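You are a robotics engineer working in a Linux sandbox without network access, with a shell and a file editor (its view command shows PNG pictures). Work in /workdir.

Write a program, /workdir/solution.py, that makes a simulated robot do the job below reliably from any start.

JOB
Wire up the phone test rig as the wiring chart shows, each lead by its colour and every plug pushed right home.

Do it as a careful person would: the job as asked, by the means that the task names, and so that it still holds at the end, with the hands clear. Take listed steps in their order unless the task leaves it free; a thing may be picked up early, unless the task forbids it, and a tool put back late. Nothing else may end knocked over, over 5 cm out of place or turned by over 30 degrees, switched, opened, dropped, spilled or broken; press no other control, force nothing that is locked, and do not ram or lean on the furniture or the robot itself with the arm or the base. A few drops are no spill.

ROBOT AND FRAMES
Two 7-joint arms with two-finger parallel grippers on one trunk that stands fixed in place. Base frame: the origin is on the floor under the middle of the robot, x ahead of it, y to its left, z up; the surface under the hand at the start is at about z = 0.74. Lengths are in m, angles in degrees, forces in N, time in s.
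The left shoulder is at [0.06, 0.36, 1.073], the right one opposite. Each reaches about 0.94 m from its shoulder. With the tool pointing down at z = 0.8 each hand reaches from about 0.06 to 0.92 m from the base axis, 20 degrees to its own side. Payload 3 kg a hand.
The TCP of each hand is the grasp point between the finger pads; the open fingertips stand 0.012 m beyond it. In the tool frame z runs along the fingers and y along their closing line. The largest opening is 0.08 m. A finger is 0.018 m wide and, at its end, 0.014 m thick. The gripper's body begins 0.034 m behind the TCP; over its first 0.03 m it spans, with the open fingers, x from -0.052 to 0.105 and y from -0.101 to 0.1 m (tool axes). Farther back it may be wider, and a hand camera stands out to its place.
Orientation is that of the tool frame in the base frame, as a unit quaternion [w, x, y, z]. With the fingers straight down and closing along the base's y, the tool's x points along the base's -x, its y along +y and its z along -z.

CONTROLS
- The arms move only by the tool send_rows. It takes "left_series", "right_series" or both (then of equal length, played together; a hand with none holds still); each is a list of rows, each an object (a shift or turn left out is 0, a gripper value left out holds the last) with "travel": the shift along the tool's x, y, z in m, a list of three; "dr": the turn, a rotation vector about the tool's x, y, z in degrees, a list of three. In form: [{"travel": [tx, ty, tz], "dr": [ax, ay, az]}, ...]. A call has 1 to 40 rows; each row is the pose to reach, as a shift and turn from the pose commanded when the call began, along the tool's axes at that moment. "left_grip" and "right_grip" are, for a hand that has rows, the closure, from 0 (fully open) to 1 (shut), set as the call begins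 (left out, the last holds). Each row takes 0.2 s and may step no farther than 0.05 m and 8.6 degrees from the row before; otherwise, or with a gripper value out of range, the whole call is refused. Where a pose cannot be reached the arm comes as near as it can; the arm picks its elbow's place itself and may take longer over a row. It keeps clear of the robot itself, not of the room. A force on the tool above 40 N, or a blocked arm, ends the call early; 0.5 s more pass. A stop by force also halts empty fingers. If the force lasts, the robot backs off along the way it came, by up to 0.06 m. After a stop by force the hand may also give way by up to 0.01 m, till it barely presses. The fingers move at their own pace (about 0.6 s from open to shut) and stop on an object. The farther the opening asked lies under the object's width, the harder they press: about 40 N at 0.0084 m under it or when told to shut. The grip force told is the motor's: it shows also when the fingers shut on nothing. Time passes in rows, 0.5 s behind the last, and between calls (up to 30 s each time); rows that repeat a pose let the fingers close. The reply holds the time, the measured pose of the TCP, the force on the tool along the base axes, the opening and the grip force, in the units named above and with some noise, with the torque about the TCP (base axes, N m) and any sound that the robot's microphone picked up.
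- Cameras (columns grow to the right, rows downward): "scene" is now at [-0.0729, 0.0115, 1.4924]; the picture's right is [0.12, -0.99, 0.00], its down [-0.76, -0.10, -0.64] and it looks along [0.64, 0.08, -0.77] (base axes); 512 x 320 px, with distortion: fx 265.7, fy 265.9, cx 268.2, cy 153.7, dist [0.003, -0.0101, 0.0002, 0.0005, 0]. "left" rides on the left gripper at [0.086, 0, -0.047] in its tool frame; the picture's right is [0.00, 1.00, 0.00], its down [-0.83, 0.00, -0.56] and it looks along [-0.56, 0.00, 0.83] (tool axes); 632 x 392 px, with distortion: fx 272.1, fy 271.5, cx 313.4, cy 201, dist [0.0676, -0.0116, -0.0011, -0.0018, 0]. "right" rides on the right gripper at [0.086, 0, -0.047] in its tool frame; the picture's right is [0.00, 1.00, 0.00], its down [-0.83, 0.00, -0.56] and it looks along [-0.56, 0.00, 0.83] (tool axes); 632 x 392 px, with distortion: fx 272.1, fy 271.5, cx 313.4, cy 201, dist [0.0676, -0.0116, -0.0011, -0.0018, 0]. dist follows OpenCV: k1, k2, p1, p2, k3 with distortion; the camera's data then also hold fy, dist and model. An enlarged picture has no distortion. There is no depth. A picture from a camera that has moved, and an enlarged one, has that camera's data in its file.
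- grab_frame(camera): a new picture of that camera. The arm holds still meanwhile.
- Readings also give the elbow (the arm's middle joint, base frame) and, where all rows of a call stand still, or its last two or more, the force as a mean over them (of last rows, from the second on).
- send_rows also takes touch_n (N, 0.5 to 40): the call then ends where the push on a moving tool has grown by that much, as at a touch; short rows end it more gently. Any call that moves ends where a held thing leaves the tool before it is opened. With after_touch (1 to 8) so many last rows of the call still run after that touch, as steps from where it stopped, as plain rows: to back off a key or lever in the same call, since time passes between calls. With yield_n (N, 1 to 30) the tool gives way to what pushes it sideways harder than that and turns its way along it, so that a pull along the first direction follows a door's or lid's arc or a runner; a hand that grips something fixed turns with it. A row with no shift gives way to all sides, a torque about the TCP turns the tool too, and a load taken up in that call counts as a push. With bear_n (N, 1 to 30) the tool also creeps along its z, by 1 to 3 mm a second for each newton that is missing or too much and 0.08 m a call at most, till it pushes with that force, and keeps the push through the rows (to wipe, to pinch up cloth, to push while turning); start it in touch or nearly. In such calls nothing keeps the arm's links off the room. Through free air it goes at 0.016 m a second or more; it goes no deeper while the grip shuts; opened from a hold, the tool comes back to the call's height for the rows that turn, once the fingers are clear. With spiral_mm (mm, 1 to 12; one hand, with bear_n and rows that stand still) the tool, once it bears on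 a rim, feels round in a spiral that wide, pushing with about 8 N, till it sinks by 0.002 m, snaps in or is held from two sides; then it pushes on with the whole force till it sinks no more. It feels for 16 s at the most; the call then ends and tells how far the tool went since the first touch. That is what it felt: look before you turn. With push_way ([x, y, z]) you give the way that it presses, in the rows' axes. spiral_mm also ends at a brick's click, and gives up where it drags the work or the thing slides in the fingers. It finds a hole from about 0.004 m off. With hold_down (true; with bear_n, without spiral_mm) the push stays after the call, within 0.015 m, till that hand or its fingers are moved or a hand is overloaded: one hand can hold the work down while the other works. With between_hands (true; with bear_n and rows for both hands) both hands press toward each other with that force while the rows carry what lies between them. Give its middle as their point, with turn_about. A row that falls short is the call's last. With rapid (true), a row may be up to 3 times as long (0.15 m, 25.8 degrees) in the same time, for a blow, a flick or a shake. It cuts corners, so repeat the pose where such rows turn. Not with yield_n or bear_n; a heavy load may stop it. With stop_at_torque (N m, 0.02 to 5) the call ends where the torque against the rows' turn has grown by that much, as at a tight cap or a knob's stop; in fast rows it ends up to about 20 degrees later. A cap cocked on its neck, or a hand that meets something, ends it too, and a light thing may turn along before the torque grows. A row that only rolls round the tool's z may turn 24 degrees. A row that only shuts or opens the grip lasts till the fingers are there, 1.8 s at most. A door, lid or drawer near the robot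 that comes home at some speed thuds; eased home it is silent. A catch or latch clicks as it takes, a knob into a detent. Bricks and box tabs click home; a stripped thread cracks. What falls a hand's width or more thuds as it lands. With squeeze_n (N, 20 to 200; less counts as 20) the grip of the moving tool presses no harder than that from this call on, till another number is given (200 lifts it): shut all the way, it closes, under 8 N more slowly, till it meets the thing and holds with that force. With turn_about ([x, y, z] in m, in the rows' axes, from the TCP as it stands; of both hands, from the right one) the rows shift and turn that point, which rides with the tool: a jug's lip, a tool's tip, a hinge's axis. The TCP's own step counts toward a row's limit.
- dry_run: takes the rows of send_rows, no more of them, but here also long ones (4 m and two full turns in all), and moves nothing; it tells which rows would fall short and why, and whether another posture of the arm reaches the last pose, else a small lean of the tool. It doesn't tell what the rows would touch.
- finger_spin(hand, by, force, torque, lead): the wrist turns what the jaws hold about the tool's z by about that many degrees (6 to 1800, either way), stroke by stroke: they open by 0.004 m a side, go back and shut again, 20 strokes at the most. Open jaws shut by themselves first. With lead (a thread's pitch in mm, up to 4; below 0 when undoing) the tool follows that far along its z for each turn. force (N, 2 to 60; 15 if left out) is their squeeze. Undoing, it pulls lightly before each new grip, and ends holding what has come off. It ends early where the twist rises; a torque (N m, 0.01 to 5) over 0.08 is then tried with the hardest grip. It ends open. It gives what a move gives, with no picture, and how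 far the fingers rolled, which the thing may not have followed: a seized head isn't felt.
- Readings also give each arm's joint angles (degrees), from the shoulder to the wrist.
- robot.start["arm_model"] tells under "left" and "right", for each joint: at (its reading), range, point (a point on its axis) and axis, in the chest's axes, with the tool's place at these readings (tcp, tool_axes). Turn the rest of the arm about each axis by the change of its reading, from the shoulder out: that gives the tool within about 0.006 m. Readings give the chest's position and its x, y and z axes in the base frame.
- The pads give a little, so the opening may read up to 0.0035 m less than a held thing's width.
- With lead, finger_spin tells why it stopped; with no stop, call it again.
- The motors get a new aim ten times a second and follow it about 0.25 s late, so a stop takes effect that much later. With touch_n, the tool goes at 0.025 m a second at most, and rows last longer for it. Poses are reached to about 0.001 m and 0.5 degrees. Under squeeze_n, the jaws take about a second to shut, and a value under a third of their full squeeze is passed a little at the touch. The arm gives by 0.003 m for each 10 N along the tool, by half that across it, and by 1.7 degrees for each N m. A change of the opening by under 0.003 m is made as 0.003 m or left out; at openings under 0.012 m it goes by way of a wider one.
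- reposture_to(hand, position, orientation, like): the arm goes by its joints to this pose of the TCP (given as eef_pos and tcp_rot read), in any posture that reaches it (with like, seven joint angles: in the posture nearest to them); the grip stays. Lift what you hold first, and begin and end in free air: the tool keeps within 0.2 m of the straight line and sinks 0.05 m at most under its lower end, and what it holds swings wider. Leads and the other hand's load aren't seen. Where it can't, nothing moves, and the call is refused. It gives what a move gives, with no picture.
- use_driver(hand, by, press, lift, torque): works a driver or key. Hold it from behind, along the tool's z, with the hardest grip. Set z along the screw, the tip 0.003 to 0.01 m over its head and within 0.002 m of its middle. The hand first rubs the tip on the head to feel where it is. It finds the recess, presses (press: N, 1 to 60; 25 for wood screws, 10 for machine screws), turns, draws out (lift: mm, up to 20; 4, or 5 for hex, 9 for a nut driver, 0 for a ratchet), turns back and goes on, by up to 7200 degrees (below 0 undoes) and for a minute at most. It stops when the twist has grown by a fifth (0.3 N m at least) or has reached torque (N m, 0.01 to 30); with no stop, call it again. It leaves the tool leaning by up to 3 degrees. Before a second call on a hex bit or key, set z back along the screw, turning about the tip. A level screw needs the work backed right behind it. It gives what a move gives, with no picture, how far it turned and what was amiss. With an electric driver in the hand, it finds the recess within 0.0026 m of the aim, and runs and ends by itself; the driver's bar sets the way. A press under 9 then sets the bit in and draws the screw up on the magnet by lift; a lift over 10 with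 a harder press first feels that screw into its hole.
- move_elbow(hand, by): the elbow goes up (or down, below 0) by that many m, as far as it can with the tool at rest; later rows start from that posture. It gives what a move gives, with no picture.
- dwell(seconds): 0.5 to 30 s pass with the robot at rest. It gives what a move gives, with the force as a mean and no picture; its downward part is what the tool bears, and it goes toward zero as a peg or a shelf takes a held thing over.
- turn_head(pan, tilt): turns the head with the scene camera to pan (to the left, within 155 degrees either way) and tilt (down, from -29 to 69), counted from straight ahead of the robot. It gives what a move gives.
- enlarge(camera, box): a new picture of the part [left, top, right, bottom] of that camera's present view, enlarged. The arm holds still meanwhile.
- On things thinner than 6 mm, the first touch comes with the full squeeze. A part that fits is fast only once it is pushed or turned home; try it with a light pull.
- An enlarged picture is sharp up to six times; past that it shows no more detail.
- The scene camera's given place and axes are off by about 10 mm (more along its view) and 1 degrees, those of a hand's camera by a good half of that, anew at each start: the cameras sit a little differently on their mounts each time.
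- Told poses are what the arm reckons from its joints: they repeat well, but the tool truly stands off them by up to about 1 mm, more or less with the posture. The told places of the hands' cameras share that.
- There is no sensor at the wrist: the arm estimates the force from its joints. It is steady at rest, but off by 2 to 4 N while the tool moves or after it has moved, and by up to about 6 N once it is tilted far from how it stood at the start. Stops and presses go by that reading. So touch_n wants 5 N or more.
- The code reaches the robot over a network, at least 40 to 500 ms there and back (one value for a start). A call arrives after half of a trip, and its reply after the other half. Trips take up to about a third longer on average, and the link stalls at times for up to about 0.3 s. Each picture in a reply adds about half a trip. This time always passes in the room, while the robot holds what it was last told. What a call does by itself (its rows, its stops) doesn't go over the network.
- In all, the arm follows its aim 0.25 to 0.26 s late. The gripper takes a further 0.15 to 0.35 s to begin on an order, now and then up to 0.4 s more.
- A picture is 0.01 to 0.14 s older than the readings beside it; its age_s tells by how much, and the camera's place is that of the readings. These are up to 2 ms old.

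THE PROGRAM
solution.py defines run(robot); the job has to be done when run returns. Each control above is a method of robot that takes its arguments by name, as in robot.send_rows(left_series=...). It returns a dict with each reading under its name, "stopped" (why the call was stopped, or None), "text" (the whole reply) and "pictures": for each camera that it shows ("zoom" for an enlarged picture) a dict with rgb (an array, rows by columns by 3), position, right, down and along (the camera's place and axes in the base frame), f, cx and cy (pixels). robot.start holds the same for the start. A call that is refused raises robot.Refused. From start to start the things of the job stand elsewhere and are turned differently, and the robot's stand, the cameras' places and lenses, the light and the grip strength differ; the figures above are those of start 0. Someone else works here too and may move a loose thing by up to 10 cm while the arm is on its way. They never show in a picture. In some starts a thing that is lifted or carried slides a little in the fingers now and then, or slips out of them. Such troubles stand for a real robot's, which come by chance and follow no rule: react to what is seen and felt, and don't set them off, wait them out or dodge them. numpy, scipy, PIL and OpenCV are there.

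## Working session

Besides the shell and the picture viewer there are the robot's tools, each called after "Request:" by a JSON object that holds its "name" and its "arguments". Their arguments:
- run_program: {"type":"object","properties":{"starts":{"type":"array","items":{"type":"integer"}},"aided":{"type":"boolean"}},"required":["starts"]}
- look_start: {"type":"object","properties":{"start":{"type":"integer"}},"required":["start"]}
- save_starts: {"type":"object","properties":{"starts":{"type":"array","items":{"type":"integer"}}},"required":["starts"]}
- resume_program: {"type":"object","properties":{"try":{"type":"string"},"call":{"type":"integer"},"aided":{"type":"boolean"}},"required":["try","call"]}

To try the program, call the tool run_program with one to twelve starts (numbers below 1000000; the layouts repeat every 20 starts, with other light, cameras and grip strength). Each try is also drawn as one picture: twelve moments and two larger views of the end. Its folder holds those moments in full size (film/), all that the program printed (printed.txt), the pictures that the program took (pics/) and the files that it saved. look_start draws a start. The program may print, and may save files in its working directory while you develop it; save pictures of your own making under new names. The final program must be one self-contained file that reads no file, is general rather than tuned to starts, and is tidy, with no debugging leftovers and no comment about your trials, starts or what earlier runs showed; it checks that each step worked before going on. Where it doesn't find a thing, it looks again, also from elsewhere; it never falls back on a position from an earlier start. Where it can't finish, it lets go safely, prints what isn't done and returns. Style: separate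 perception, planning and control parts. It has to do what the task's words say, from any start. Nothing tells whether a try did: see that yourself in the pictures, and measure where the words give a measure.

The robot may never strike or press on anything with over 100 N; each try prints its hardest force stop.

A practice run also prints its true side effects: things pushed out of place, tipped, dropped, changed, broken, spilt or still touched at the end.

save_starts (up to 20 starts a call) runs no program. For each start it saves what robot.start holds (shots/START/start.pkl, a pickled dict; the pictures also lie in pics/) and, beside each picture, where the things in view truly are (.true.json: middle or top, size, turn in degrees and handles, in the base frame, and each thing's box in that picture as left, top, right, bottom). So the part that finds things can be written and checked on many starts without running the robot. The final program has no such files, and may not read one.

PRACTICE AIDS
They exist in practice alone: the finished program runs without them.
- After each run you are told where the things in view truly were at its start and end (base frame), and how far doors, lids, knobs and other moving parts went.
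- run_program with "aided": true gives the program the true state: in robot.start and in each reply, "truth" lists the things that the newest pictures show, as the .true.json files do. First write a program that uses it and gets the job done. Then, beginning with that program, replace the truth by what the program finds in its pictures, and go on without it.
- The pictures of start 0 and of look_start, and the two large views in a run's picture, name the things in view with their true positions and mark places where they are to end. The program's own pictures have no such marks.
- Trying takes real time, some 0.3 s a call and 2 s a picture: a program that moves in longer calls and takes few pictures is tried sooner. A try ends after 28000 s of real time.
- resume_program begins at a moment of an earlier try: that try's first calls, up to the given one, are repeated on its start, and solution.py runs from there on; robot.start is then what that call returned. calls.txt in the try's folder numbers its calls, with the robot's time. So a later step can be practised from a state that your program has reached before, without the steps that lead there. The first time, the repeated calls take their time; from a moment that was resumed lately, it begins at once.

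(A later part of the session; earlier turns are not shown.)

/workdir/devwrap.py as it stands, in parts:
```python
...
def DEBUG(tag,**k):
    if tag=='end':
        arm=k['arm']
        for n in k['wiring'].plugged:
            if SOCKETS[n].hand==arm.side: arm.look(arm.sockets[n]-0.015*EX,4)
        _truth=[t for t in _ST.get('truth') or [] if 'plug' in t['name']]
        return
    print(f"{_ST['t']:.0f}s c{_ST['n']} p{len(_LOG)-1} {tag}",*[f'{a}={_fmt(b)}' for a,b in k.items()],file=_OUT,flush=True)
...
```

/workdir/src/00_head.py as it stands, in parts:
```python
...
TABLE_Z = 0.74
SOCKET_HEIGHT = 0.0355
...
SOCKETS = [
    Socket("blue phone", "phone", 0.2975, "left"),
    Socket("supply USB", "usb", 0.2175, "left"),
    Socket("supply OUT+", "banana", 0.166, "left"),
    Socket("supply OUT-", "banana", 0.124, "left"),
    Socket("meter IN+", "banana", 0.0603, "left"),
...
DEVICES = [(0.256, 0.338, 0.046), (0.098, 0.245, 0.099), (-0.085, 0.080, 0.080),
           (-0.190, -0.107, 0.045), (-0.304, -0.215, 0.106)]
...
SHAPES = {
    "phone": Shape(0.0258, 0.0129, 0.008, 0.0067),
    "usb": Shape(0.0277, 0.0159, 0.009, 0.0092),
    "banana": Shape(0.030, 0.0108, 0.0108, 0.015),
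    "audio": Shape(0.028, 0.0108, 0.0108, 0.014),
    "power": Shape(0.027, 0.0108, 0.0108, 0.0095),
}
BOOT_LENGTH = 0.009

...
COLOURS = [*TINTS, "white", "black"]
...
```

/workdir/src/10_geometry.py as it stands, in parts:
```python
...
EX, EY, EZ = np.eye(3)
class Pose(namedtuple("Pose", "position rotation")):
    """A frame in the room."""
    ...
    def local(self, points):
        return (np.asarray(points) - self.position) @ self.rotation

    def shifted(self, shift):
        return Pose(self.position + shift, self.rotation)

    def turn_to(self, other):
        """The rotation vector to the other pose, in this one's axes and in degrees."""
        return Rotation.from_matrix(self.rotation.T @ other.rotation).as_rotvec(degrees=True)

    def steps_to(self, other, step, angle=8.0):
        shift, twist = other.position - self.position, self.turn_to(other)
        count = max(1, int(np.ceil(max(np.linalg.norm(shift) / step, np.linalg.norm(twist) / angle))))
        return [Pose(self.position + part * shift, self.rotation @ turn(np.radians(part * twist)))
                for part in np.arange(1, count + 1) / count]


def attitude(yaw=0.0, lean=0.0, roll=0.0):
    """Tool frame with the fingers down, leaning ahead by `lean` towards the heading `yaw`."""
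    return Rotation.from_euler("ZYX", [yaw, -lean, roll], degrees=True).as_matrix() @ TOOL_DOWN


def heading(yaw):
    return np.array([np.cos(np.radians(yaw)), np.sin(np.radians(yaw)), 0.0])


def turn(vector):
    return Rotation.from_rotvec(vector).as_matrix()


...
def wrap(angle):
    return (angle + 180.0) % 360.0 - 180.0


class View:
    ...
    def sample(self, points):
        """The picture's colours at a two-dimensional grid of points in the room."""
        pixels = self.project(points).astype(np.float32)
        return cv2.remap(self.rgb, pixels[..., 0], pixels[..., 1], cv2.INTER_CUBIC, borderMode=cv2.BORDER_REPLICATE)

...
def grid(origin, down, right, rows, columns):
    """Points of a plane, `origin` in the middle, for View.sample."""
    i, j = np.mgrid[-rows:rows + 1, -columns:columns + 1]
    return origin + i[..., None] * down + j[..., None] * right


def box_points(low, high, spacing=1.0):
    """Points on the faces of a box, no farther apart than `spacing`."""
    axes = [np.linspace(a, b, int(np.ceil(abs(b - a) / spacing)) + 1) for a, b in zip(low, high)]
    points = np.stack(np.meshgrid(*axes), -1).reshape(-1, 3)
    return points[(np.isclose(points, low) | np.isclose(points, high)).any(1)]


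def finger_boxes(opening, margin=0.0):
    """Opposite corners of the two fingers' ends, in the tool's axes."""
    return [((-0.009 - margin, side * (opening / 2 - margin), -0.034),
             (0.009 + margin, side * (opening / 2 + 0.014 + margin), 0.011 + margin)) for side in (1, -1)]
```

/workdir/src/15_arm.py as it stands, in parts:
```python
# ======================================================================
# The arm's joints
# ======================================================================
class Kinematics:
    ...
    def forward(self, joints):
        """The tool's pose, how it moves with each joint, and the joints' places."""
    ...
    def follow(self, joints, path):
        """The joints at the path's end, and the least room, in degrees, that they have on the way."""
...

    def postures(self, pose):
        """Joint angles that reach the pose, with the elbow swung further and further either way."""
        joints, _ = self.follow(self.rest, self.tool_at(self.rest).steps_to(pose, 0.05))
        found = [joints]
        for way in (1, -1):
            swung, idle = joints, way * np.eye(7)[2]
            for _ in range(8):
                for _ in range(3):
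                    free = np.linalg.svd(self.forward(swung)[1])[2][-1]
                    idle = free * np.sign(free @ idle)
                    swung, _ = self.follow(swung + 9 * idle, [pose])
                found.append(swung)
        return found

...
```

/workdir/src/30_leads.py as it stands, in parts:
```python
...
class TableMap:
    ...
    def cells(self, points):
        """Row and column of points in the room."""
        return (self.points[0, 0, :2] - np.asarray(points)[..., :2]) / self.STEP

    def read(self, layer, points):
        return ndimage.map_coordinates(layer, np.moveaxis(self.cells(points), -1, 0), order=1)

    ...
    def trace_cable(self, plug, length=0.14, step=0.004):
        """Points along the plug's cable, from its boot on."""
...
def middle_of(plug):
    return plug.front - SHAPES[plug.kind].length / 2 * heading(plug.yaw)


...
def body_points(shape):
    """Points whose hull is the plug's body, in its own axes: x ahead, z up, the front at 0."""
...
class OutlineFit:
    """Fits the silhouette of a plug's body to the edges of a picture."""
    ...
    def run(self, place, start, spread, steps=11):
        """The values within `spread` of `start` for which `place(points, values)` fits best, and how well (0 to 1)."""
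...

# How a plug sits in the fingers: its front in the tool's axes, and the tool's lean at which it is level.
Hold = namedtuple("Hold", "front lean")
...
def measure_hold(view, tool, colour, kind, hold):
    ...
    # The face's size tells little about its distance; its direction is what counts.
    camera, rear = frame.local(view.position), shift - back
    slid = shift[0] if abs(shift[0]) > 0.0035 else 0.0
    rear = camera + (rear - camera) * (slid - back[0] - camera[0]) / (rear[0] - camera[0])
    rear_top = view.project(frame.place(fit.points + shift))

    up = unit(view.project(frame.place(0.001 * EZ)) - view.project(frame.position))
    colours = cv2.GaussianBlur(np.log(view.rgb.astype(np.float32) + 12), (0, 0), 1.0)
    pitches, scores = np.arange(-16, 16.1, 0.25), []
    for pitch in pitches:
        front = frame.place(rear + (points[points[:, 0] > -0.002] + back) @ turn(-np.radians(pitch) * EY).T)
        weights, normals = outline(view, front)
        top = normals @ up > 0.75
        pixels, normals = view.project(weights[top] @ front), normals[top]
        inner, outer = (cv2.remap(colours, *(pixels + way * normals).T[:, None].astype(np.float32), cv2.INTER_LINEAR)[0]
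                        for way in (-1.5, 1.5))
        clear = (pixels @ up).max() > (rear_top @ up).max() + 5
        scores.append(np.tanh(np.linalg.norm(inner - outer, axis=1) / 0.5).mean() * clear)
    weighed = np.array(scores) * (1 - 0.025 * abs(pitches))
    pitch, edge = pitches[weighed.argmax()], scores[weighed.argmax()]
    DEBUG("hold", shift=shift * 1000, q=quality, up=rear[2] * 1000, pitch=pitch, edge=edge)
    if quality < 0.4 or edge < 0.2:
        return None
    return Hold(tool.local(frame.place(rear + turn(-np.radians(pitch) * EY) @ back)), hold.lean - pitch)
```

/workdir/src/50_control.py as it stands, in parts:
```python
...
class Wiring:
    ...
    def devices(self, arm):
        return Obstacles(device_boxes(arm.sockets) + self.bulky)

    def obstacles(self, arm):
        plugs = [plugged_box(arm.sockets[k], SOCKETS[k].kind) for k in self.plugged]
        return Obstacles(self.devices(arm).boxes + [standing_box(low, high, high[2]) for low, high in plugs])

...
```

```bash
cd /workdir && cp -r src tmp/src_v1 && python3 - <<'E'
p='src/15_arm.py'; s=open(p).read()
a=s.index("    def postures(self, pose):")
s=s[:a]+'''    def postures(self, joints):
        """Other joint angles for the same pose of the tool, with the elbow swung further and further either way."""
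        pose, found = self.forward(joints)[0], []
        start, _ = self.follow(self.rest, self.forward(self.rest)[0].path_to([pose]))
        for way in (1, -1):
            swung, idle = start, way * np.eye(7)[2]
            for _ in range(8):
                found.append(swung)
                for _ in range(3):
                    free = np.linalg.svd(self.forward(swung)[1])[2][-1]
                    idle = free * np.sign(free @ idle)
                    swung, _ = self.follow(swung + 9 * idle, [pose])
        return found[1:]

    def best_posture(self, joints, goals):
        """The joint angles from which the tool best sets out for the goals, or None if they are out of reach."""
        path = self.forward(joints)[0].path_to(goals)
        best, most = joints, self.follow(joints, path)[1] + 5
        if most < 25:
            for other in self.postures(joints):
                room = self.follow(other, path)[1]
                if room > most:
                    best, most = other, room
        DEBUG("posture", room=int(most), same=best is joints)
        return best if most > 2 else None
'''
s=s.replace('''# The arm's joints''','''# Planning: the arm's posture''')
open('src/35_posture.py','w').write(s)
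import os; os.remove(p)
p='src/10_geometry.py'; s=open(p).read()
a=s.index("    def steps_to("); b=s.index("def attitude(")
s=s[:a]+'''    def path_to(self, goals, step=0.045, angle=8.0):
        """Poses in even steps from this one, by way of the goals, to the last of them."""
        path = []
        for start, goal in zip([self, *goals], goals):
            shift, twist = goal.position - start.position, start.turn_to(goal)
            count = max(1, int(np.ceil(max(np.linalg.norm(shift) / step, np.linalg.norm(twist) / angle))))
            path += [Pose(start.position + part * shift, start.rotation @ turn(np.radians(part * twist)))
                     for part in np.arange(1, count + 1) / count]
        return path


'''+s[b:]
open(p,'w').write(s)

p='src/30_leads.py'; s=open(p).read()
s=s.replace('''# How a plug sits in the fingers''','''def measure_seat(view, colour, kind, place):
    """How far the plug stands out of its socket, or None if it isn't there."""
    fit = OutlineFit(view, colour, body_points(SHAPES[kind]))
    shift, quality = fit.run(lambda points, values: place + points + [*values, 0], [-0.004, 0], [0.007, 0.002], steps=29)
    DEBUG("seat", colour=colour, kind=kind, shift=shift * 1000, q=quality)
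    return -shift[0] if quality > 0.4 else None


# How a plug sits in the fingers''')
s=s.replace('''    pitches, scores = np.arange(-16, 16.1, 0.25), []
''','''    own = np.median(np.log(view.sample(frame.place(0.8 * (fit.points + back) + shift - back)[None])[0] + 12.0), 0)
    pitches, scores = np.arange(-16, 16.1, 0.25), []
''')
s=s.replace('''        scores.append(np.tanh(np.linalg.norm(inner - outer, axis=1) / 0.5).mean() * clear)''','''        alike = ((inner - own).std(1) < max(0.5 * own.std(), 0.1)) & ((inner - own).mean(1) > -0.5)
        scores.append((np.tanh(np.linalg.norm(inner - outer, axis=1) / 0.5) * alike).mean() * clear)''')
open(p,'w').write(s)
E
cat > src/40_plan.py <<'E'

# ======================================================================
# Planning: the order of the plugs
# ======================================================================

def curve(*handles):
    """Points of the Bézier curve with these handles, seen from above."""
    part, points = np.linspace(0, 1, 40)[:, None], [np.asarray(handle)[None, :2] for handle in handles]
    while len(points) > 1:
        points = [a + part * (b - a) for a, b in zip(points, points[1:])]
    return points[0]


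def hindrance(cable, plug):
    """From 0 to 1, how much a cable along these points is in the way of taking the plug."""
    def distance(ahead):
        return np.linalg.norm(cable - (plug.front + ahead * heading(plug.yaw))[:2], axis=1).min()

    return max(0.0, 1 - distance(-0.017) / 0.03, 1 - distance(0.005) / 0.015)


def order_costs(sockets, mates, loose, plugged, hand):
    """For each socket, how much cables will hinder the rest of the job if its plug is the next one."""
    count = len(sockets)
    by_leg, by_arch = np.zeros((2, count, count))
    for k, mate in enumerate(mates):
        boot, mate_boot = sockets[[k, mate]] - 0.037 * EX
        bow = (0.235 - 0.4 * abs(boot[1] - mate_boot[1])) * EX
        for n, other in loose.items():
            by_arch[k, n] = hindrance(curve(boot, boot - bow, mate_boot - bow, mate_boot), other) / 2
        if k not in loose:
            continue
        leg = curve(boot, boot - 0.07 * EX, loose[k].front - 0.175 * heading(loose[k].yaw))
        for n, other in loose.items():
            by_leg[k, n] = hindrance(leg, other)
        if mate in loose:
            # One end must neither be carried across the other, which twists the lead, nor drag it far.
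            middle = middle_of(loose[mate])
            beside = np.sign(mate - k) * (leg[abs(leg[:, 0] - middle[0]).argmin(), 1] - middle[1])
            drag = np.linalg.norm((boot - loose[mate].front)[:2]) - 0.15
            by_leg[k, mate] = max(by_leg[k, mate], np.clip(1 - beside / 0.03, 0, 2)) + 3 * max(drag, 0)

    bits = 1 << np.arange(count)
    done = (np.arange(1 << count)[:, None] & bits) > 0
    costs = np.where(done, np.inf, (done & ~done[:, mates]) @ by_leg + (done & done[:, mates]) @ by_arch)
    hands = np.array([socket.hand == hand for socket in SOCKETS], int)
    change = 0.12 * (hands != np.arange(2)[:, None])
    rest, now = np.zeros((1 << count, 2)), sum(1 << k for k in plugged)
    for state in range((1 << count) - 2, now, -1):
        rest[state] = (costs[state] + rest[state | bits, hands] + change).min(1)
    return costs[now] + rest[now | bits, hands] + change[1]


# ======================================================================
# Planning: grasps and paths
# ======================================================================

CARRY_Z = TABLE_Z + 0.068
HOVER = 0.045
CAMERA_PLACE = np.array([0.086, 0.0, -0.047])
CAMERA_AXES = np.array([[0, 1, 0], [-0.828, 0, -0.5607], [-0.5607, 0, 0.828]]).T

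# The gripper without its fingers: its body, the block on its front, and the camera.
HAND_POINTS = np.vstack([
    box_points((-0.018, -0.102, -0.034), (0.018, 0.102, -0.045), 0.009),
    box_points((-0.022, -0.102, -0.045), (0.022, 0.102, -0.105), 0.015),
    box_points((-0.052, -0.020, -0.043), (-0.027, 0.020, -0.081), 0.01),
    [(x, y, -0.043) for x in np.arange(-0.052, -0.027, 0.002) for y in (-0.02, 0.0, 0.02)],
    [(x, y, z) for x, z in ((0.096, -0.049), (0.108, -0.069), (0.075, -0.060)) for y in (-0.013, 0.0, 0.013)],
])

# Ways to hold a plug: the tool's lean, and how far behind the plug's front it is.
HOLDS = ((16, 0.018), (20, 0.020), (24, 0.021), (28, 0.023))

# `reach` is how far the plug's front lies from the tool; `width` is that of what is grasped.
Grasp = namedtuple("Grasp", "pose yaw lean reach width opening clutter cost")

# A grasp, the posture to set out from, and the way along which the lead is moved aside unless it is plugged in.
Step = namedtuple("Step", "grasp posture way")


def camera_pose(place, rotation):
    """The tool's pose that puts its camera at `place`."""
    return Pose(place - rotation @ CAMERA_PLACE, rotation)


def looking_at(point, rotation, distance):
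    return camera_pose(point - distance * rotation @ CAMERA_AXES[:, 2], rotation)


def at_height(pose, height):
    return pose.shifted((height - pose.position[2]) * EZ)


def lowest_height(lean):
    """The tool's height at which its fingertips touch the table."""
    return TABLE_Z + 0.0112 * heading(lean)[0] + 0.009 * abs(heading(lean)[1])


def hold_for(kind, lean, reach, height):
    return Hold(attitude(0, lean).T @ [reach, 0, TABLE_Z + SHAPES[kind].height / 2 - height], lean)


def seated_pose(place, hold, tilt=0.0):
    """The tool's pose with the held plug right home; `tilt` leans the hand further back about its pads."""
    pads = Pose(np.zeros(3), attitude(0, hold.lean)).local(-0.021 * EX) + hold.front
    rotation = attitude(0, hold.lean + tilt)
    return Pose(place - 0.021 * EX - rotation @ pads, rotation)


class Obstacles:
    """Upright boxes that the gripper has to keep off, each as its lowest and its highest corner."""

    def __init__(self, boxes):
        self.boxes = list(boxes)
        self.low, self.high = np.array(self.boxes).transpose(1, 0, 2)

    def clearance(self, pose, opening):
        fingers = [box_points(*box, 0.009) for box in finger_boxes(opening)]
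        points = pose.place(np.vstack([HAND_POINTS, *fingers]))[:, None]
        outside = np.maximum(self.low - points, points - self.high)
        return (np.linalg.norm(np.maximum(outside, 0), axis=-1) + np.minimum(outside.max(-1), 0)).min()

    def route(self, start, goal, opening, lowest=0.0):
        """Poses that lead to the goal, no lower than `lowest` in between, and over what is in the way."""
        least = min(0.012, self.clearance(start, opening), self.clearance(goal, opening)) - 0.001
        for rise in np.arange(0, 0.16, 0.02):
            height = max(lowest, min(start.position[2], goal.position[2])) + rise
            ends = [at_height(pose, max(height, pose.position[2])) for pose in (start, goal)]
            if all(self.clearance(pose, opening) > least for pose in ends[0].path_to(ends[1:], 0.01, 4.0)):
                break
        return [*(end for end, pose in zip(ends, (start, goal)) if end.position[2] > pose.position[2] + 0.001), goal]

    def tilt_needed(self, place, hold, kind, most):
        """How much further the hand has to lean to push the plug home clear of the devices, or None."""
        place = np.array([self.low[0, 0], place[1], TABLE_Z + SOCKET_HEIGHT])
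        width = SHAPES[kind].width
        if self.clearance(seated_pose(place + (0.004 - SHAPES[kind].tip) * EX, hold), width) > 0.002:
            for tilt in np.arange(0, most + 1):
                if self.clearance(seated_pose(place, hold, tilt), width) > 0.0045:
                    return tilt
        return None


def device_boxes(sockets):
    face, middle = sockets[:, 0].mean(), sockets[:, 1].mean() - np.mean([socket.offset for socket in SOCKETS])
    return [((face, middle + right, 0), (face + 0.25, middle + left, TABLE_Z + height)) for right, left, height in DEVICES]


def plugged_box(place, kind, margin=0.0):
    shape = SHAPES[kind]
    half = np.array([0, shape.width / 2 + margin, shape.height / 2 + margin])
    return place - half - (shape.length + BOOT_LENGTH + margin) * EX, place + half


def standing_box(low, high, top):
    return (low[0], low[1], 0), (high[0], high[1], top)


class Planner:
    """Plans what one hand does next, from its map of the table."""

    def __init__(self, table, devices, obstacles, posture_for, anchored):
        self.table, self.devices, self.obstacles = table, devices, obstacles
        self.posture_for, self.anchored = posture_for, anchored

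    def _patch(self, colour, middle, yaw, half_length, half_width):
        """Which square millimetres of an oblong on the table show this colour."""
        points = grid(middle, 0.001 * heading(yaw), 0.001 * heading(yaw + 90), round(half_length * 1000), round(half_width * 1000))
        return self.table.read(self.table.shares[colour], points) > 0.6

    def _clutter(self, middle, yaw, width, opening, own):
        """How much of other cables and plugs, in mm², lies where the fingers come down and close."""
        most = 0
        for colour in COLOURS:
            patch = self._patch(colour, middle, yaw, 0.009, opening / 2 + 0.013)
            aside = abs(np.arange(patch.shape[1]) - patch.shape[1] // 2) * 0.001 - width / 2
            most = max(most, (patch & (aside > {"black": 0.007, own: 0.004}.get(colour, -1))).sum())
        return most

    def is_pinned(self, plug):
        """Whether the cable of a plugged lead crosses the plug's front or tip."""
        shape = SHAPES[plug.kind]
        middle, aside = plug.front + (shape.tip / 2 - 0.003) * heading(plug.yaw), (shape.width / 2 + 0.005) * heading(plug.yaw + 90)
        return any(min(self._patch(colour, middle + way * aside, plug.yaw, shape.tip / 2 + 0.008, 0.002).sum() for way in (1, -1)) > 5
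                   for colour in self.anchored)

    def _grasp(self, plug, point, along, twist, lean, reach, width, height, cost):
        """The grasp with the fingertips at a point of the lead that runs `along` there, or None where it isn't free.

        The hand may come turned against the lead, which then turns along as the fingers close.
        """
        yaw, skew = wrap(along + twist), heading(wrap(2 * twist) / 2)
        opening = (width + 0.016 * abs(skew[1])) / skew[0] + 0.009
        ahead = 0.01 * heading(lean)[1]
        pose = Pose(np.r_[(point - ahead * heading(yaw))[:2], height], attitude(yaw, lean))
        if self.obstacles.clearance(pose, opening) < 0.005:
            return None
        clutter = self._clutter(point, yaw, opening - 0.009, opening, plug.colour)
        cost += clutter + 0.8 * abs(wrap(2 * twist)) / 2 + 0.15 * max(abs(yaw) - 45, 0)
        return Grasp(pose, yaw, lean, reach + ahead * np.sign(heading(twist)[0]), width, opening, clutter, cost)

    def body_grasps(self, plug, holds, twists):
        grasps = []
        for lean, reach in holds:
            back = reach - 0.01 * heading(lean)[1]
            grasps += [self._grasp(plug, plug.front - back * heading(plug.yaw), plug.yaw, twist, lean, back,
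                                   SHAPES[plug.kind].width, lowest_height(lean) + 0.0012, 0.3 * abs(lean)) for twist in twists]
        return [grasp for grasp in grasps if grasp]

    def cable_grasps(self, plug):
        cable, grasps = self.table.trace_cable(plug), []
        for n in range(2, len(cable) - 2, 2):
            way = cable[n - 2] - cable[n + 2]
            along, reach = np.degrees(np.arctan2(way[1], way[0])), SHAPES[plug.kind].length + BOOT_LENGTH + 0.004 * n
            grasps += [self._grasp(plug, cable[n], along, twist, lean, reach, CABLE_WIDTH, lowest_height(lean) + 0.0005, 22 + 1.5 * n + 0.3 * lean)
                       for lean, twist in ((0, 0), (12, 0), (12, 20), (12, -20), (12, 35), (12, -35), (0, 180))]
        return [grasp for grasp in grasps if grasp]

    def direct_grasps(self, plug, place):
        """Grasps with which the plug can be pushed home at `place`, the best first."""
        holds = [(lean, reach) for lean, reach in HOLDS
                 if self.devices.tilt_needed(place, hold_for(plug.kind, lean, reach, lowest_height(lean) + 0.0012), plug.kind, 7) is not None]
        return sorted(self.body_grasps(plug, holds or HOLDS[-1:], (0, 10, -10, 20, -20)), key=lambda grasp: grasp.cost)

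    def is_handy(self, plug, place):
        return not self.is_pinned(plug) and any(grasp.clutter < 20 for grasp in self.direct_grasps(plug, place))

    def _step(self, grasp, goals, way=None):
        posture = self.posture_for([grasp.pose.shifted(2 * HOVER * EZ), grasp.pose, *goals])
        return None if posture is None else Step(grasp, posture, way)

    def plug_step(self, plug, place, clutter):
        """How to take the plug for pushing it home, with less than that much clutter, or None."""
        for grasp in [grasp for grasp in self.direct_grasps(plug, place) if grasp.clutter < clutter][:3]:
            seat = seated_pose(place, hold_for(plug.kind, grasp.lean, grasp.reach, grasp.pose.position[2]))
            step = self._step(grasp, [at_height(grasp.pose, CARRY_Z), seat.shifted(-0.03 * EX), seat, seat.shifted(0.07 * EZ)])
            if step:
                return step
        return None

    def _free_spots(self, plug, place, mate, mate_side):
        """Places to lay the plug in, the best first; `mate` is where the lead's other end is."""
        busy = np.max(list(self.table.shares.values()), 0) > 0.6
        for point in [plug.front - back * heading(plug.yaw) for back in np.arange(-0.012, 0.04, 0.004)] + list(self.table.trace_cable(plug, 0.1)):
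            cv2.circle(busy.view(np.uint8), tuple(int(v) for v in self.table.cells(point)[::-1]), 12, 0, -1)
        free = ndimage.distance_transform_edt(~busy & self.table.seen) * self.table.STEP
        spots = grid(np.r_[place[0] - 0.125, plug.front[1], plug.front[2]], 0.015 * EX, 0.015 * EY, 5, 12).reshape(-1, 3)
        room = np.minimum(self.table.read(free, spots - 0.018 * EX), 2 * self.table.read(free, spots + 0.005 * EX))
        cost = np.linalg.norm(spots - plug.front, axis=1) + 0.5 * abs(spots[:, 1] - place[1]) - 10 * np.minimum(room, 0.032)
        if mate is not None:
            cost += 0.1 * (mate_side * (mate[1] - spots[:, 1]) < 0.02) + 10 * np.maximum(np.linalg.norm(spots - mate, axis=1) - 0.2, 0)
        return spots[np.argsort(cost)]

    def shift_step(self, plug, place, mate, mate_side):
        """How to move a plug that can't be taken as it lies to where it can, by its body or its cable, or None."""
        grasps = self.body_grasps(plug, ((0, 0.017), (12, 0.021)), (0, 15, -15, 30, -30))
        grasps += self.body_grasps(plug, ((0, 0.017),), (180,)) + self.cable_grasps(plug)
        spots = self._free_spots(plug, place, mate, mate_side)
        for grasp in sorted(grasps, key=lambda grasp: grasp.cost + 2 * grasp.clutter)[:6]:
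            by_cable = grasp.width == CABLE_WIDTH
            facing = 0 if abs(wrap(grasp.yaw - plug.yaw)) < 100 else 180
            drawn = grasp.pose.shifted(0.004 * EZ - (0.03 if self.is_pinned(plug) else 0.008) * heading(grasp.yaw + facing))
            height, tries = TABLE_Z + 0.035 if by_cable else CARRY_Z - 0.012, 0
            for spot in spots:
                end = Pose(np.r_[spot[:2] - [grasp.reach, 0], grasp.pose.position[2] + 0.002], attitude(facing, grasp.lean))
                turning = at_height(end, height).shifted(0.02 * by_cable * EX)
                if min(self.obstacles.clearance(pose, grasp.opening) for pose in (end, turning)) < 0.012 \
                        or self.obstacles.clearance(Pose(np.r_[spot[:2] - [0.02, 0], TABLE_Z + 0.015], attitude(0, 20)), 0.03) < 0.02:
                    continue
                laid, tries = plug._replace(front=spot, yaw=0.0), tries + 1
                if self.plug_step(laid, place, np.inf):
                    way = [drawn, *self.obstacles.route(drawn, turning, grasp.width, height), end]
                    step = self._step(grasp, way, way)
                    if step:
                        return step
                    break
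                if tries == 12:
                    break
                if tries % 3 == 0:
                    spots = spots[spots[:, 0] > spot[0] + 0.01]
        return None
E
sed -i 's/^BOOT_LENGTH = 0.009/BOOT_LENGTH = 0.009\nCABLE_WIDTH = 0.004/' src/00_head.py
```

```text
(no output)
```

```bash
cd /workdir && ls && wc -l src/* && cat mk.sh devwrap.py && cat src/00_head.py src/10_geometry.py
```

```text
S.py
__pycache__
an.py
dev.py
devlib.py
devwrap.py
e6.py
exp1.py
exp2.py
exp3.py
exp4.py
exp5.py
kin.py
mk.sh
mont.py
pics
pv.py
runs
shots
show.py
sock.py
solution.py
src
start0
t1.py
t10.py
t11.py
t12.py
t13.py
t14.py
t15.py
t16.py
t17.py
t18.py
t19.py
t2.py
t20.py
t3.py
t4.py
t5.py
t6.py
t7.py
t8.py
t9.py
tmp
   68 src/00_head.py
  135 src/10_geometry.py
  139 src/20_rig.py
   60 src/25_chart.py
  285 src/30_leads.py
   70 src/35_posture.py
  282 src/40_plan.py
  354 src/50_control.py
 1393 total
#!/bin/bash
# dev build: ./mk.sh [extra.py] ; final build: ./mk.sh final
cd /workdir
if [ "$1" = final ]; then cat src/*.py | grep -v '^ *DEBUG(' > solution.py; else cat src/*.py $1 devwrap.py > solution.py; fi
python3 -m py_compile solution.py && wc -l solution.py


# ---- development only
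import pickle as _pk, traceback as _tb, time as _time
np.set_printoptions(precision=4,suppress=True,linewidth=250)
_OUT=open('out.txt','w'); _LOG=[]; _ST={'t':0,'n':0}
def _fmt(v):
    if isinstance(v,(float,np.floating)): return f'{v:.4g}'
    if isinstance(v,np.ndarray): return str(np.round(v,4 if abs(v).max()<1.2 else 1))
    return str(v).replace('np.float64','').replace('array','').replace('\n','')
def DEBUG(tag,**k):
    if tag=='end':
        arm=k['arm']
        for n in k['wiring'].plugged:
            if SOCKETS[n].hand==arm.side: arm.look(arm.sockets[n]-0.015*EX,4)
        _truth=[t for t in _ST.get('truth') or [] if 'plug' in t['name']]
        return
    print(f"{_ST['t']:.0f}s c{_ST['n']} p{len(_LOG)-1} {tag}",*[f'{a}={_fmt(b)}' for a,b in k.items()],file=_OUT,flush=True)
class _Rec:
    def __init__(s,r): s._r=r; s.start=r.start; s.Refused=r.Refused
    def __getattr__(s,name):
        def call(**k):
            import sys
            r=getattr(s._r,name)(**k); _ST['n']+=1; _ST['t']=r.get('time',_ST['t'])
            if name in('grab_frame','enlarge'):
                f=sys._getframe(1); loc={}
                if f.f_code.co_name=='look':
                    arm=f.f_locals['self']; loc={'mount':arm.mount,'pose':tuple(arm.pose),'gap':arm.opening,'sockets':arm.sockets}; f=f.f_back
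                for a in('hold','plug','guess','k','kind'):
                    if a in f.f_locals and isinstance(f.f_locals[a],(tuple,int,str,np.integer)): v=f.f_locals[a]; loc[a]=tuple(v) if isinstance(v,tuple) else v
                p=dict(r['pictures']['zoom' if name=='enlarge' else k['camera']]); p['rgb']=cv2.imencode('.png',p['rgb'])[1]
                _LOG.append(dict(cam=k['camera'],tag=f.f_code.co_name,pic=p,truth=r.get('truth'),t=_ST['t'],**loc))
            elif r.get('stopped') or r.get('heard'): DEBUG('  >>',stopped=r.get('stopped'),heard=r.get('heard'))
            return r
        return call
_run=run
def run(robot):
    try: _run(_Rec(robot))
    except Exception: print(_tb.format_exc()[-600:]); _tb.print_exc(file=_OUT)
    finally:
        DEBUG('finished',cpu=_time.process_time()); _pk.dump(_LOG,open('log.pkl','wb'))
"""Wires up the phone test rig as its wiring chart shows.

The program reads the chart, calibrates each hand's camera on the rig's sockets, and then plugs in one
end of a lead after the other: find it, take it, measure it in the fingers, aim it, push it home.
"""
from collections import namedtuple

import cv2
import numpy as np
from scipy import ndimage
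from scipy.optimize import least_squares, linear_sum_assignment
from scipy.spatial.transform import Rotation

# ======================================================================
# The shapes of the things
# ======================================================================

TABLE_Z = 0.74
SOCKET_HEIGHT = 0.0355
METER_HEIGHT = 0.078

# The sockets from left to right, as on the chart; the offset is along the row from the meter's middle.
Socket = namedtuple("Socket", "name kind offset hand")
SOCKETS = [
    Socket("blue phone", "phone", 0.2975, "left"),
    Socket("supply USB", "usb", 0.2175, "left"),
    Socket("supply OUT+", "banana", 0.166, "left"),
    Socket("supply OUT-", "banana", 0.124, "left"),
    Socket("meter IN+", "banana", 0.0603, "left"),
    Socket("meter IN-", "banana", 0.0223, "left"),
    Socket("meter USB A", "usb", -0.020, "right"),
    Socket("meter USB B", "usb", -0.060, "right"),
    Socket("red phone", "phone", -0.1488, "right"),
    Socket("red phone jack", "audio", -0.1756, "right"),
    Socket("speaker AUX", "audio", -0.2405, "right"),
    Socket("speaker DC", "power", -0.2825, "right"),
]

# The lines drawn round a socket: (radius,) or (half width, half height).
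SOCKET_OUTLINES = {
    "phone": [(0.0053, 0.0023)],
    "usb": [(0.0072, 0.00335)],
    "banana": [(0.0029,), (0.008,)],
    "audio": [(0.0025,)],
    "power": [(0.0035,)],
}

# The devices: right side and left side from the meter's middle, and height.
DEVICES = [(0.256, 0.338, 0.046), (0.098, 0.245, 0.099), (-0.085, 0.080, 0.080),
           (-0.190, -0.107, 0.045), (-0.304, -0.215, 0.106)]

# A plug's body, and the length of the metal tip before it. A plug's place is the middle of its body's front.
Shape = namedtuple("Shape", "length width height tip")
SHAPES = {
    "phone": Shape(0.0258, 0.0129, 0.008, 0.0067),
    "usb": Shape(0.0277, 0.0159, 0.009, 0.0092),
    "banana": Shape(0.030, 0.0108, 0.0108, 0.015),
    "audio": Shape(0.028, 0.0108, 0.0108, 0.014),
    "power": Shape(0.027, 0.0108, 0.0108, 0.0095),
}
BOOT_LENGTH = 0.009
CABLE_WIDTH = 0.004

# The leads' colours as log(red / green), log(blue / green); white and black have no tint.
TINTS = {"blue": (-0.34, 0.40), "red": (1.0, -0.08), "yellow": (0.2, -1.2), "green": (-0.7, -0.62)}
COLOURS = [*TINTS, "white", "black"]
MAT_TINT = (-0.03, 0.05)


# ======================================================================
# Geometry
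# ======================================================================

TOOL_DOWN = np.diag([-1.0, 1.0, -1.0])
EX, EY, EZ = np.eye(3)


class Pose(namedtuple("Pose", "position rotation")):
    """A frame in the room."""

    def place(self, points):
        return self.position + np.asarray(points) @ self.rotation.T

    def local(self, points):
        return (np.asarray(points) - self.position) @ self.rotation

    def shifted(self, shift):
        return Pose(self.position + shift, self.rotation)

    def turn_to(self, other):
        """The rotation vector to the other pose, in this one's axes and in degrees."""
        return Rotation.from_matrix(self.rotation.T @ other.rotation).as_rotvec(degrees=True)

    def path_to(self, goals, step=0.045, angle=8.0):
        """Poses in even steps from this one, by way of the goals, to the last of them."""
        path = []
        for start, goal in zip([self, *goals], goals):
            shift, twist = goal.position - start.position, start.turn_to(goal)
            count = max(1, int(np.ceil(max(np.linalg.norm(shift) / step, np.linalg.norm(twist) / angle))))
            path += [Pose(start.position + part * shift, start.rotation @ turn(np.radians(part * twist)))
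                     for part in np.arange(1, count + 1) / count]
        return path


def attitude(yaw=0.0, lean=0.0, roll=0.0):
    """Tool frame with the fingers down, leaning ahead by `lean` towards the heading `yaw`."""
    return Rotation.from_euler("ZYX", [yaw, -lean, roll], degrees=True).as_matrix() @ TOOL_DOWN


def heading(yaw):
    return np.array([np.cos(np.radians(yaw)), np.sin(np.radians(yaw)), 0.0])


def turn(vector):
    return Rotation.from_rotvec(vector).as_matrix()


def unit(v):
    return v / (np.linalg.norm(v, axis=-1, keepdims=True) + 1e-12)


def wrap(angle):
    return (angle + 180.0) % 360.0 - 180.0


class View:
    """A picture with its camera, corrected by `mount` (shift and turn in the camera's axes)."""

    def __init__(self, picture, mount=None):
        self.picture = picture
        self.rgb = picture["rgb"]
        self.size = np.array(self.rgb.shape[1::-1])
        self.axes = np.array([picture["right"], picture["down"], picture["along"]], float).T
        self.position = np.array(picture["position"], float)
        if mount is not None:
            self.position = self.position + self.axes @ mount[:3]
            self.axes = self.axes @ turn(mount[3:])
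        self.focal = np.array([picture["f"], picture.get("fy", picture["f"])], float)
        self.centre = np.array([picture["cx"], picture["cy"]], float)
        self.dist = np.array(picture.get("dist", np.zeros(5)), float)
        self.hidden = np.zeros(self.rgb.shape[:2], np.uint8)

    def hide(self, *solids):
        """Leaves out what these convex things, given by their corners, cover."""
        for corners in solids:
            cv2.fillConvexPoly(self.hidden, cv2.convexHull(np.rint(self.project(corners)).astype(np.int32)), 1)
        return self

    def project(self, points):
        local = (np.asarray(points) - self.position) @ self.axes
        depth = np.maximum(local[..., 2], 1e-3)
        x, y = local[..., 0] / depth, local[..., 1] / depth
        if self.dist.any():
            k1, k2, p1, p2, k3 = self.dist
            r2 = np.minimum(x * x + y * y, 3.0)
            radial = 1 + r2 * (k1 + r2 * (k2 + r2 * k3))
            x, y = (x * radial + 2 * p1 * x * y + p2 * (r2 + 2 * x * x),
                    y * radial + p1 * (r2 + 2 * y * y) + 2 * p2 * x * y)
        return np.stack([x, y], -1) * self.focal + self.centre

    def shows(self, points, margin=0):
        pixels = self.project(points)
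        inside = ((pixels >= margin) & (pixels <= self.size - 1 - margin)).all(-1)
        column, row = np.moveaxis(np.clip(pixels, 0, self.size - 1).astype(int), -1, 0)
        return inside & (self.hidden[row, column] == 0)

    def rays(self, pixels):
        matrix = np.array([[self.focal[0], 0, self.centre[0]], [0, self.focal[1], self.centre[1]], [0, 0, 1]])
        flat = cv2.undistortPoints(np.array(pixels, float).reshape(-1, 1, 2), matrix, self.dist).reshape(-1, 2)
        return np.c_[flat, np.ones(len(flat))] @ self.axes.T

    def on_plane(self, pixels, axis, value):
        rays = self.rays(pixels)
        return self.position + rays * ((value - self.position[axis]) / rays[:, axis:axis + 1])

    def sample(self, points):
        """The picture's colours at a two-dimensional grid of points in the room."""
        pixels = self.project(points).astype(np.float32)
        return cv2.remap(self.rgb, pixels[..., 0], pixels[..., 1], cv2.INTER_CUBIC, borderMode=cv2.BORDER_REPLICATE)

    def box_round(self, point, zoom):
        half = self.size / zoom / 2
        middle = np.clip(self.project(point), half, self.size - half)
        return [int(round(v)) for v in (*(middle - half), *(middle + half))]


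def grid(origin, down, right, rows, columns):
    """Points of a plane, `origin` in the middle, for View.sample."""
    i, j = np.mgrid[-rows:rows + 1, -columns:columns + 1]
    return origin + i[..., None] * down + j[..., None] * right


def box_points(low, high, spacing=1.0):
    """Points on the faces of a box, no farther apart than `spacing`."""
    axes = [np.linspace(a, b, int(np.ceil(abs(b - a) / spacing)) + 1) for a, b in zip(low, high)]
    points = np.stack(np.meshgrid(*axes), -1).reshape(-1, 3)
    return points[(np.isclose(points, low) | np.isclose(points, high)).any(1)]


def finger_boxes(opening, margin=0.0):
    """Opposite corners of the two fingers' ends, in the tool's axes."""
    return [((-0.009 - margin, side * (opening / 2 - margin), -0.034),
             (0.009 + margin, side * (opening / 2 + 0.014 + margin), 0.011 + margin)) for side in (1, -1)]
```

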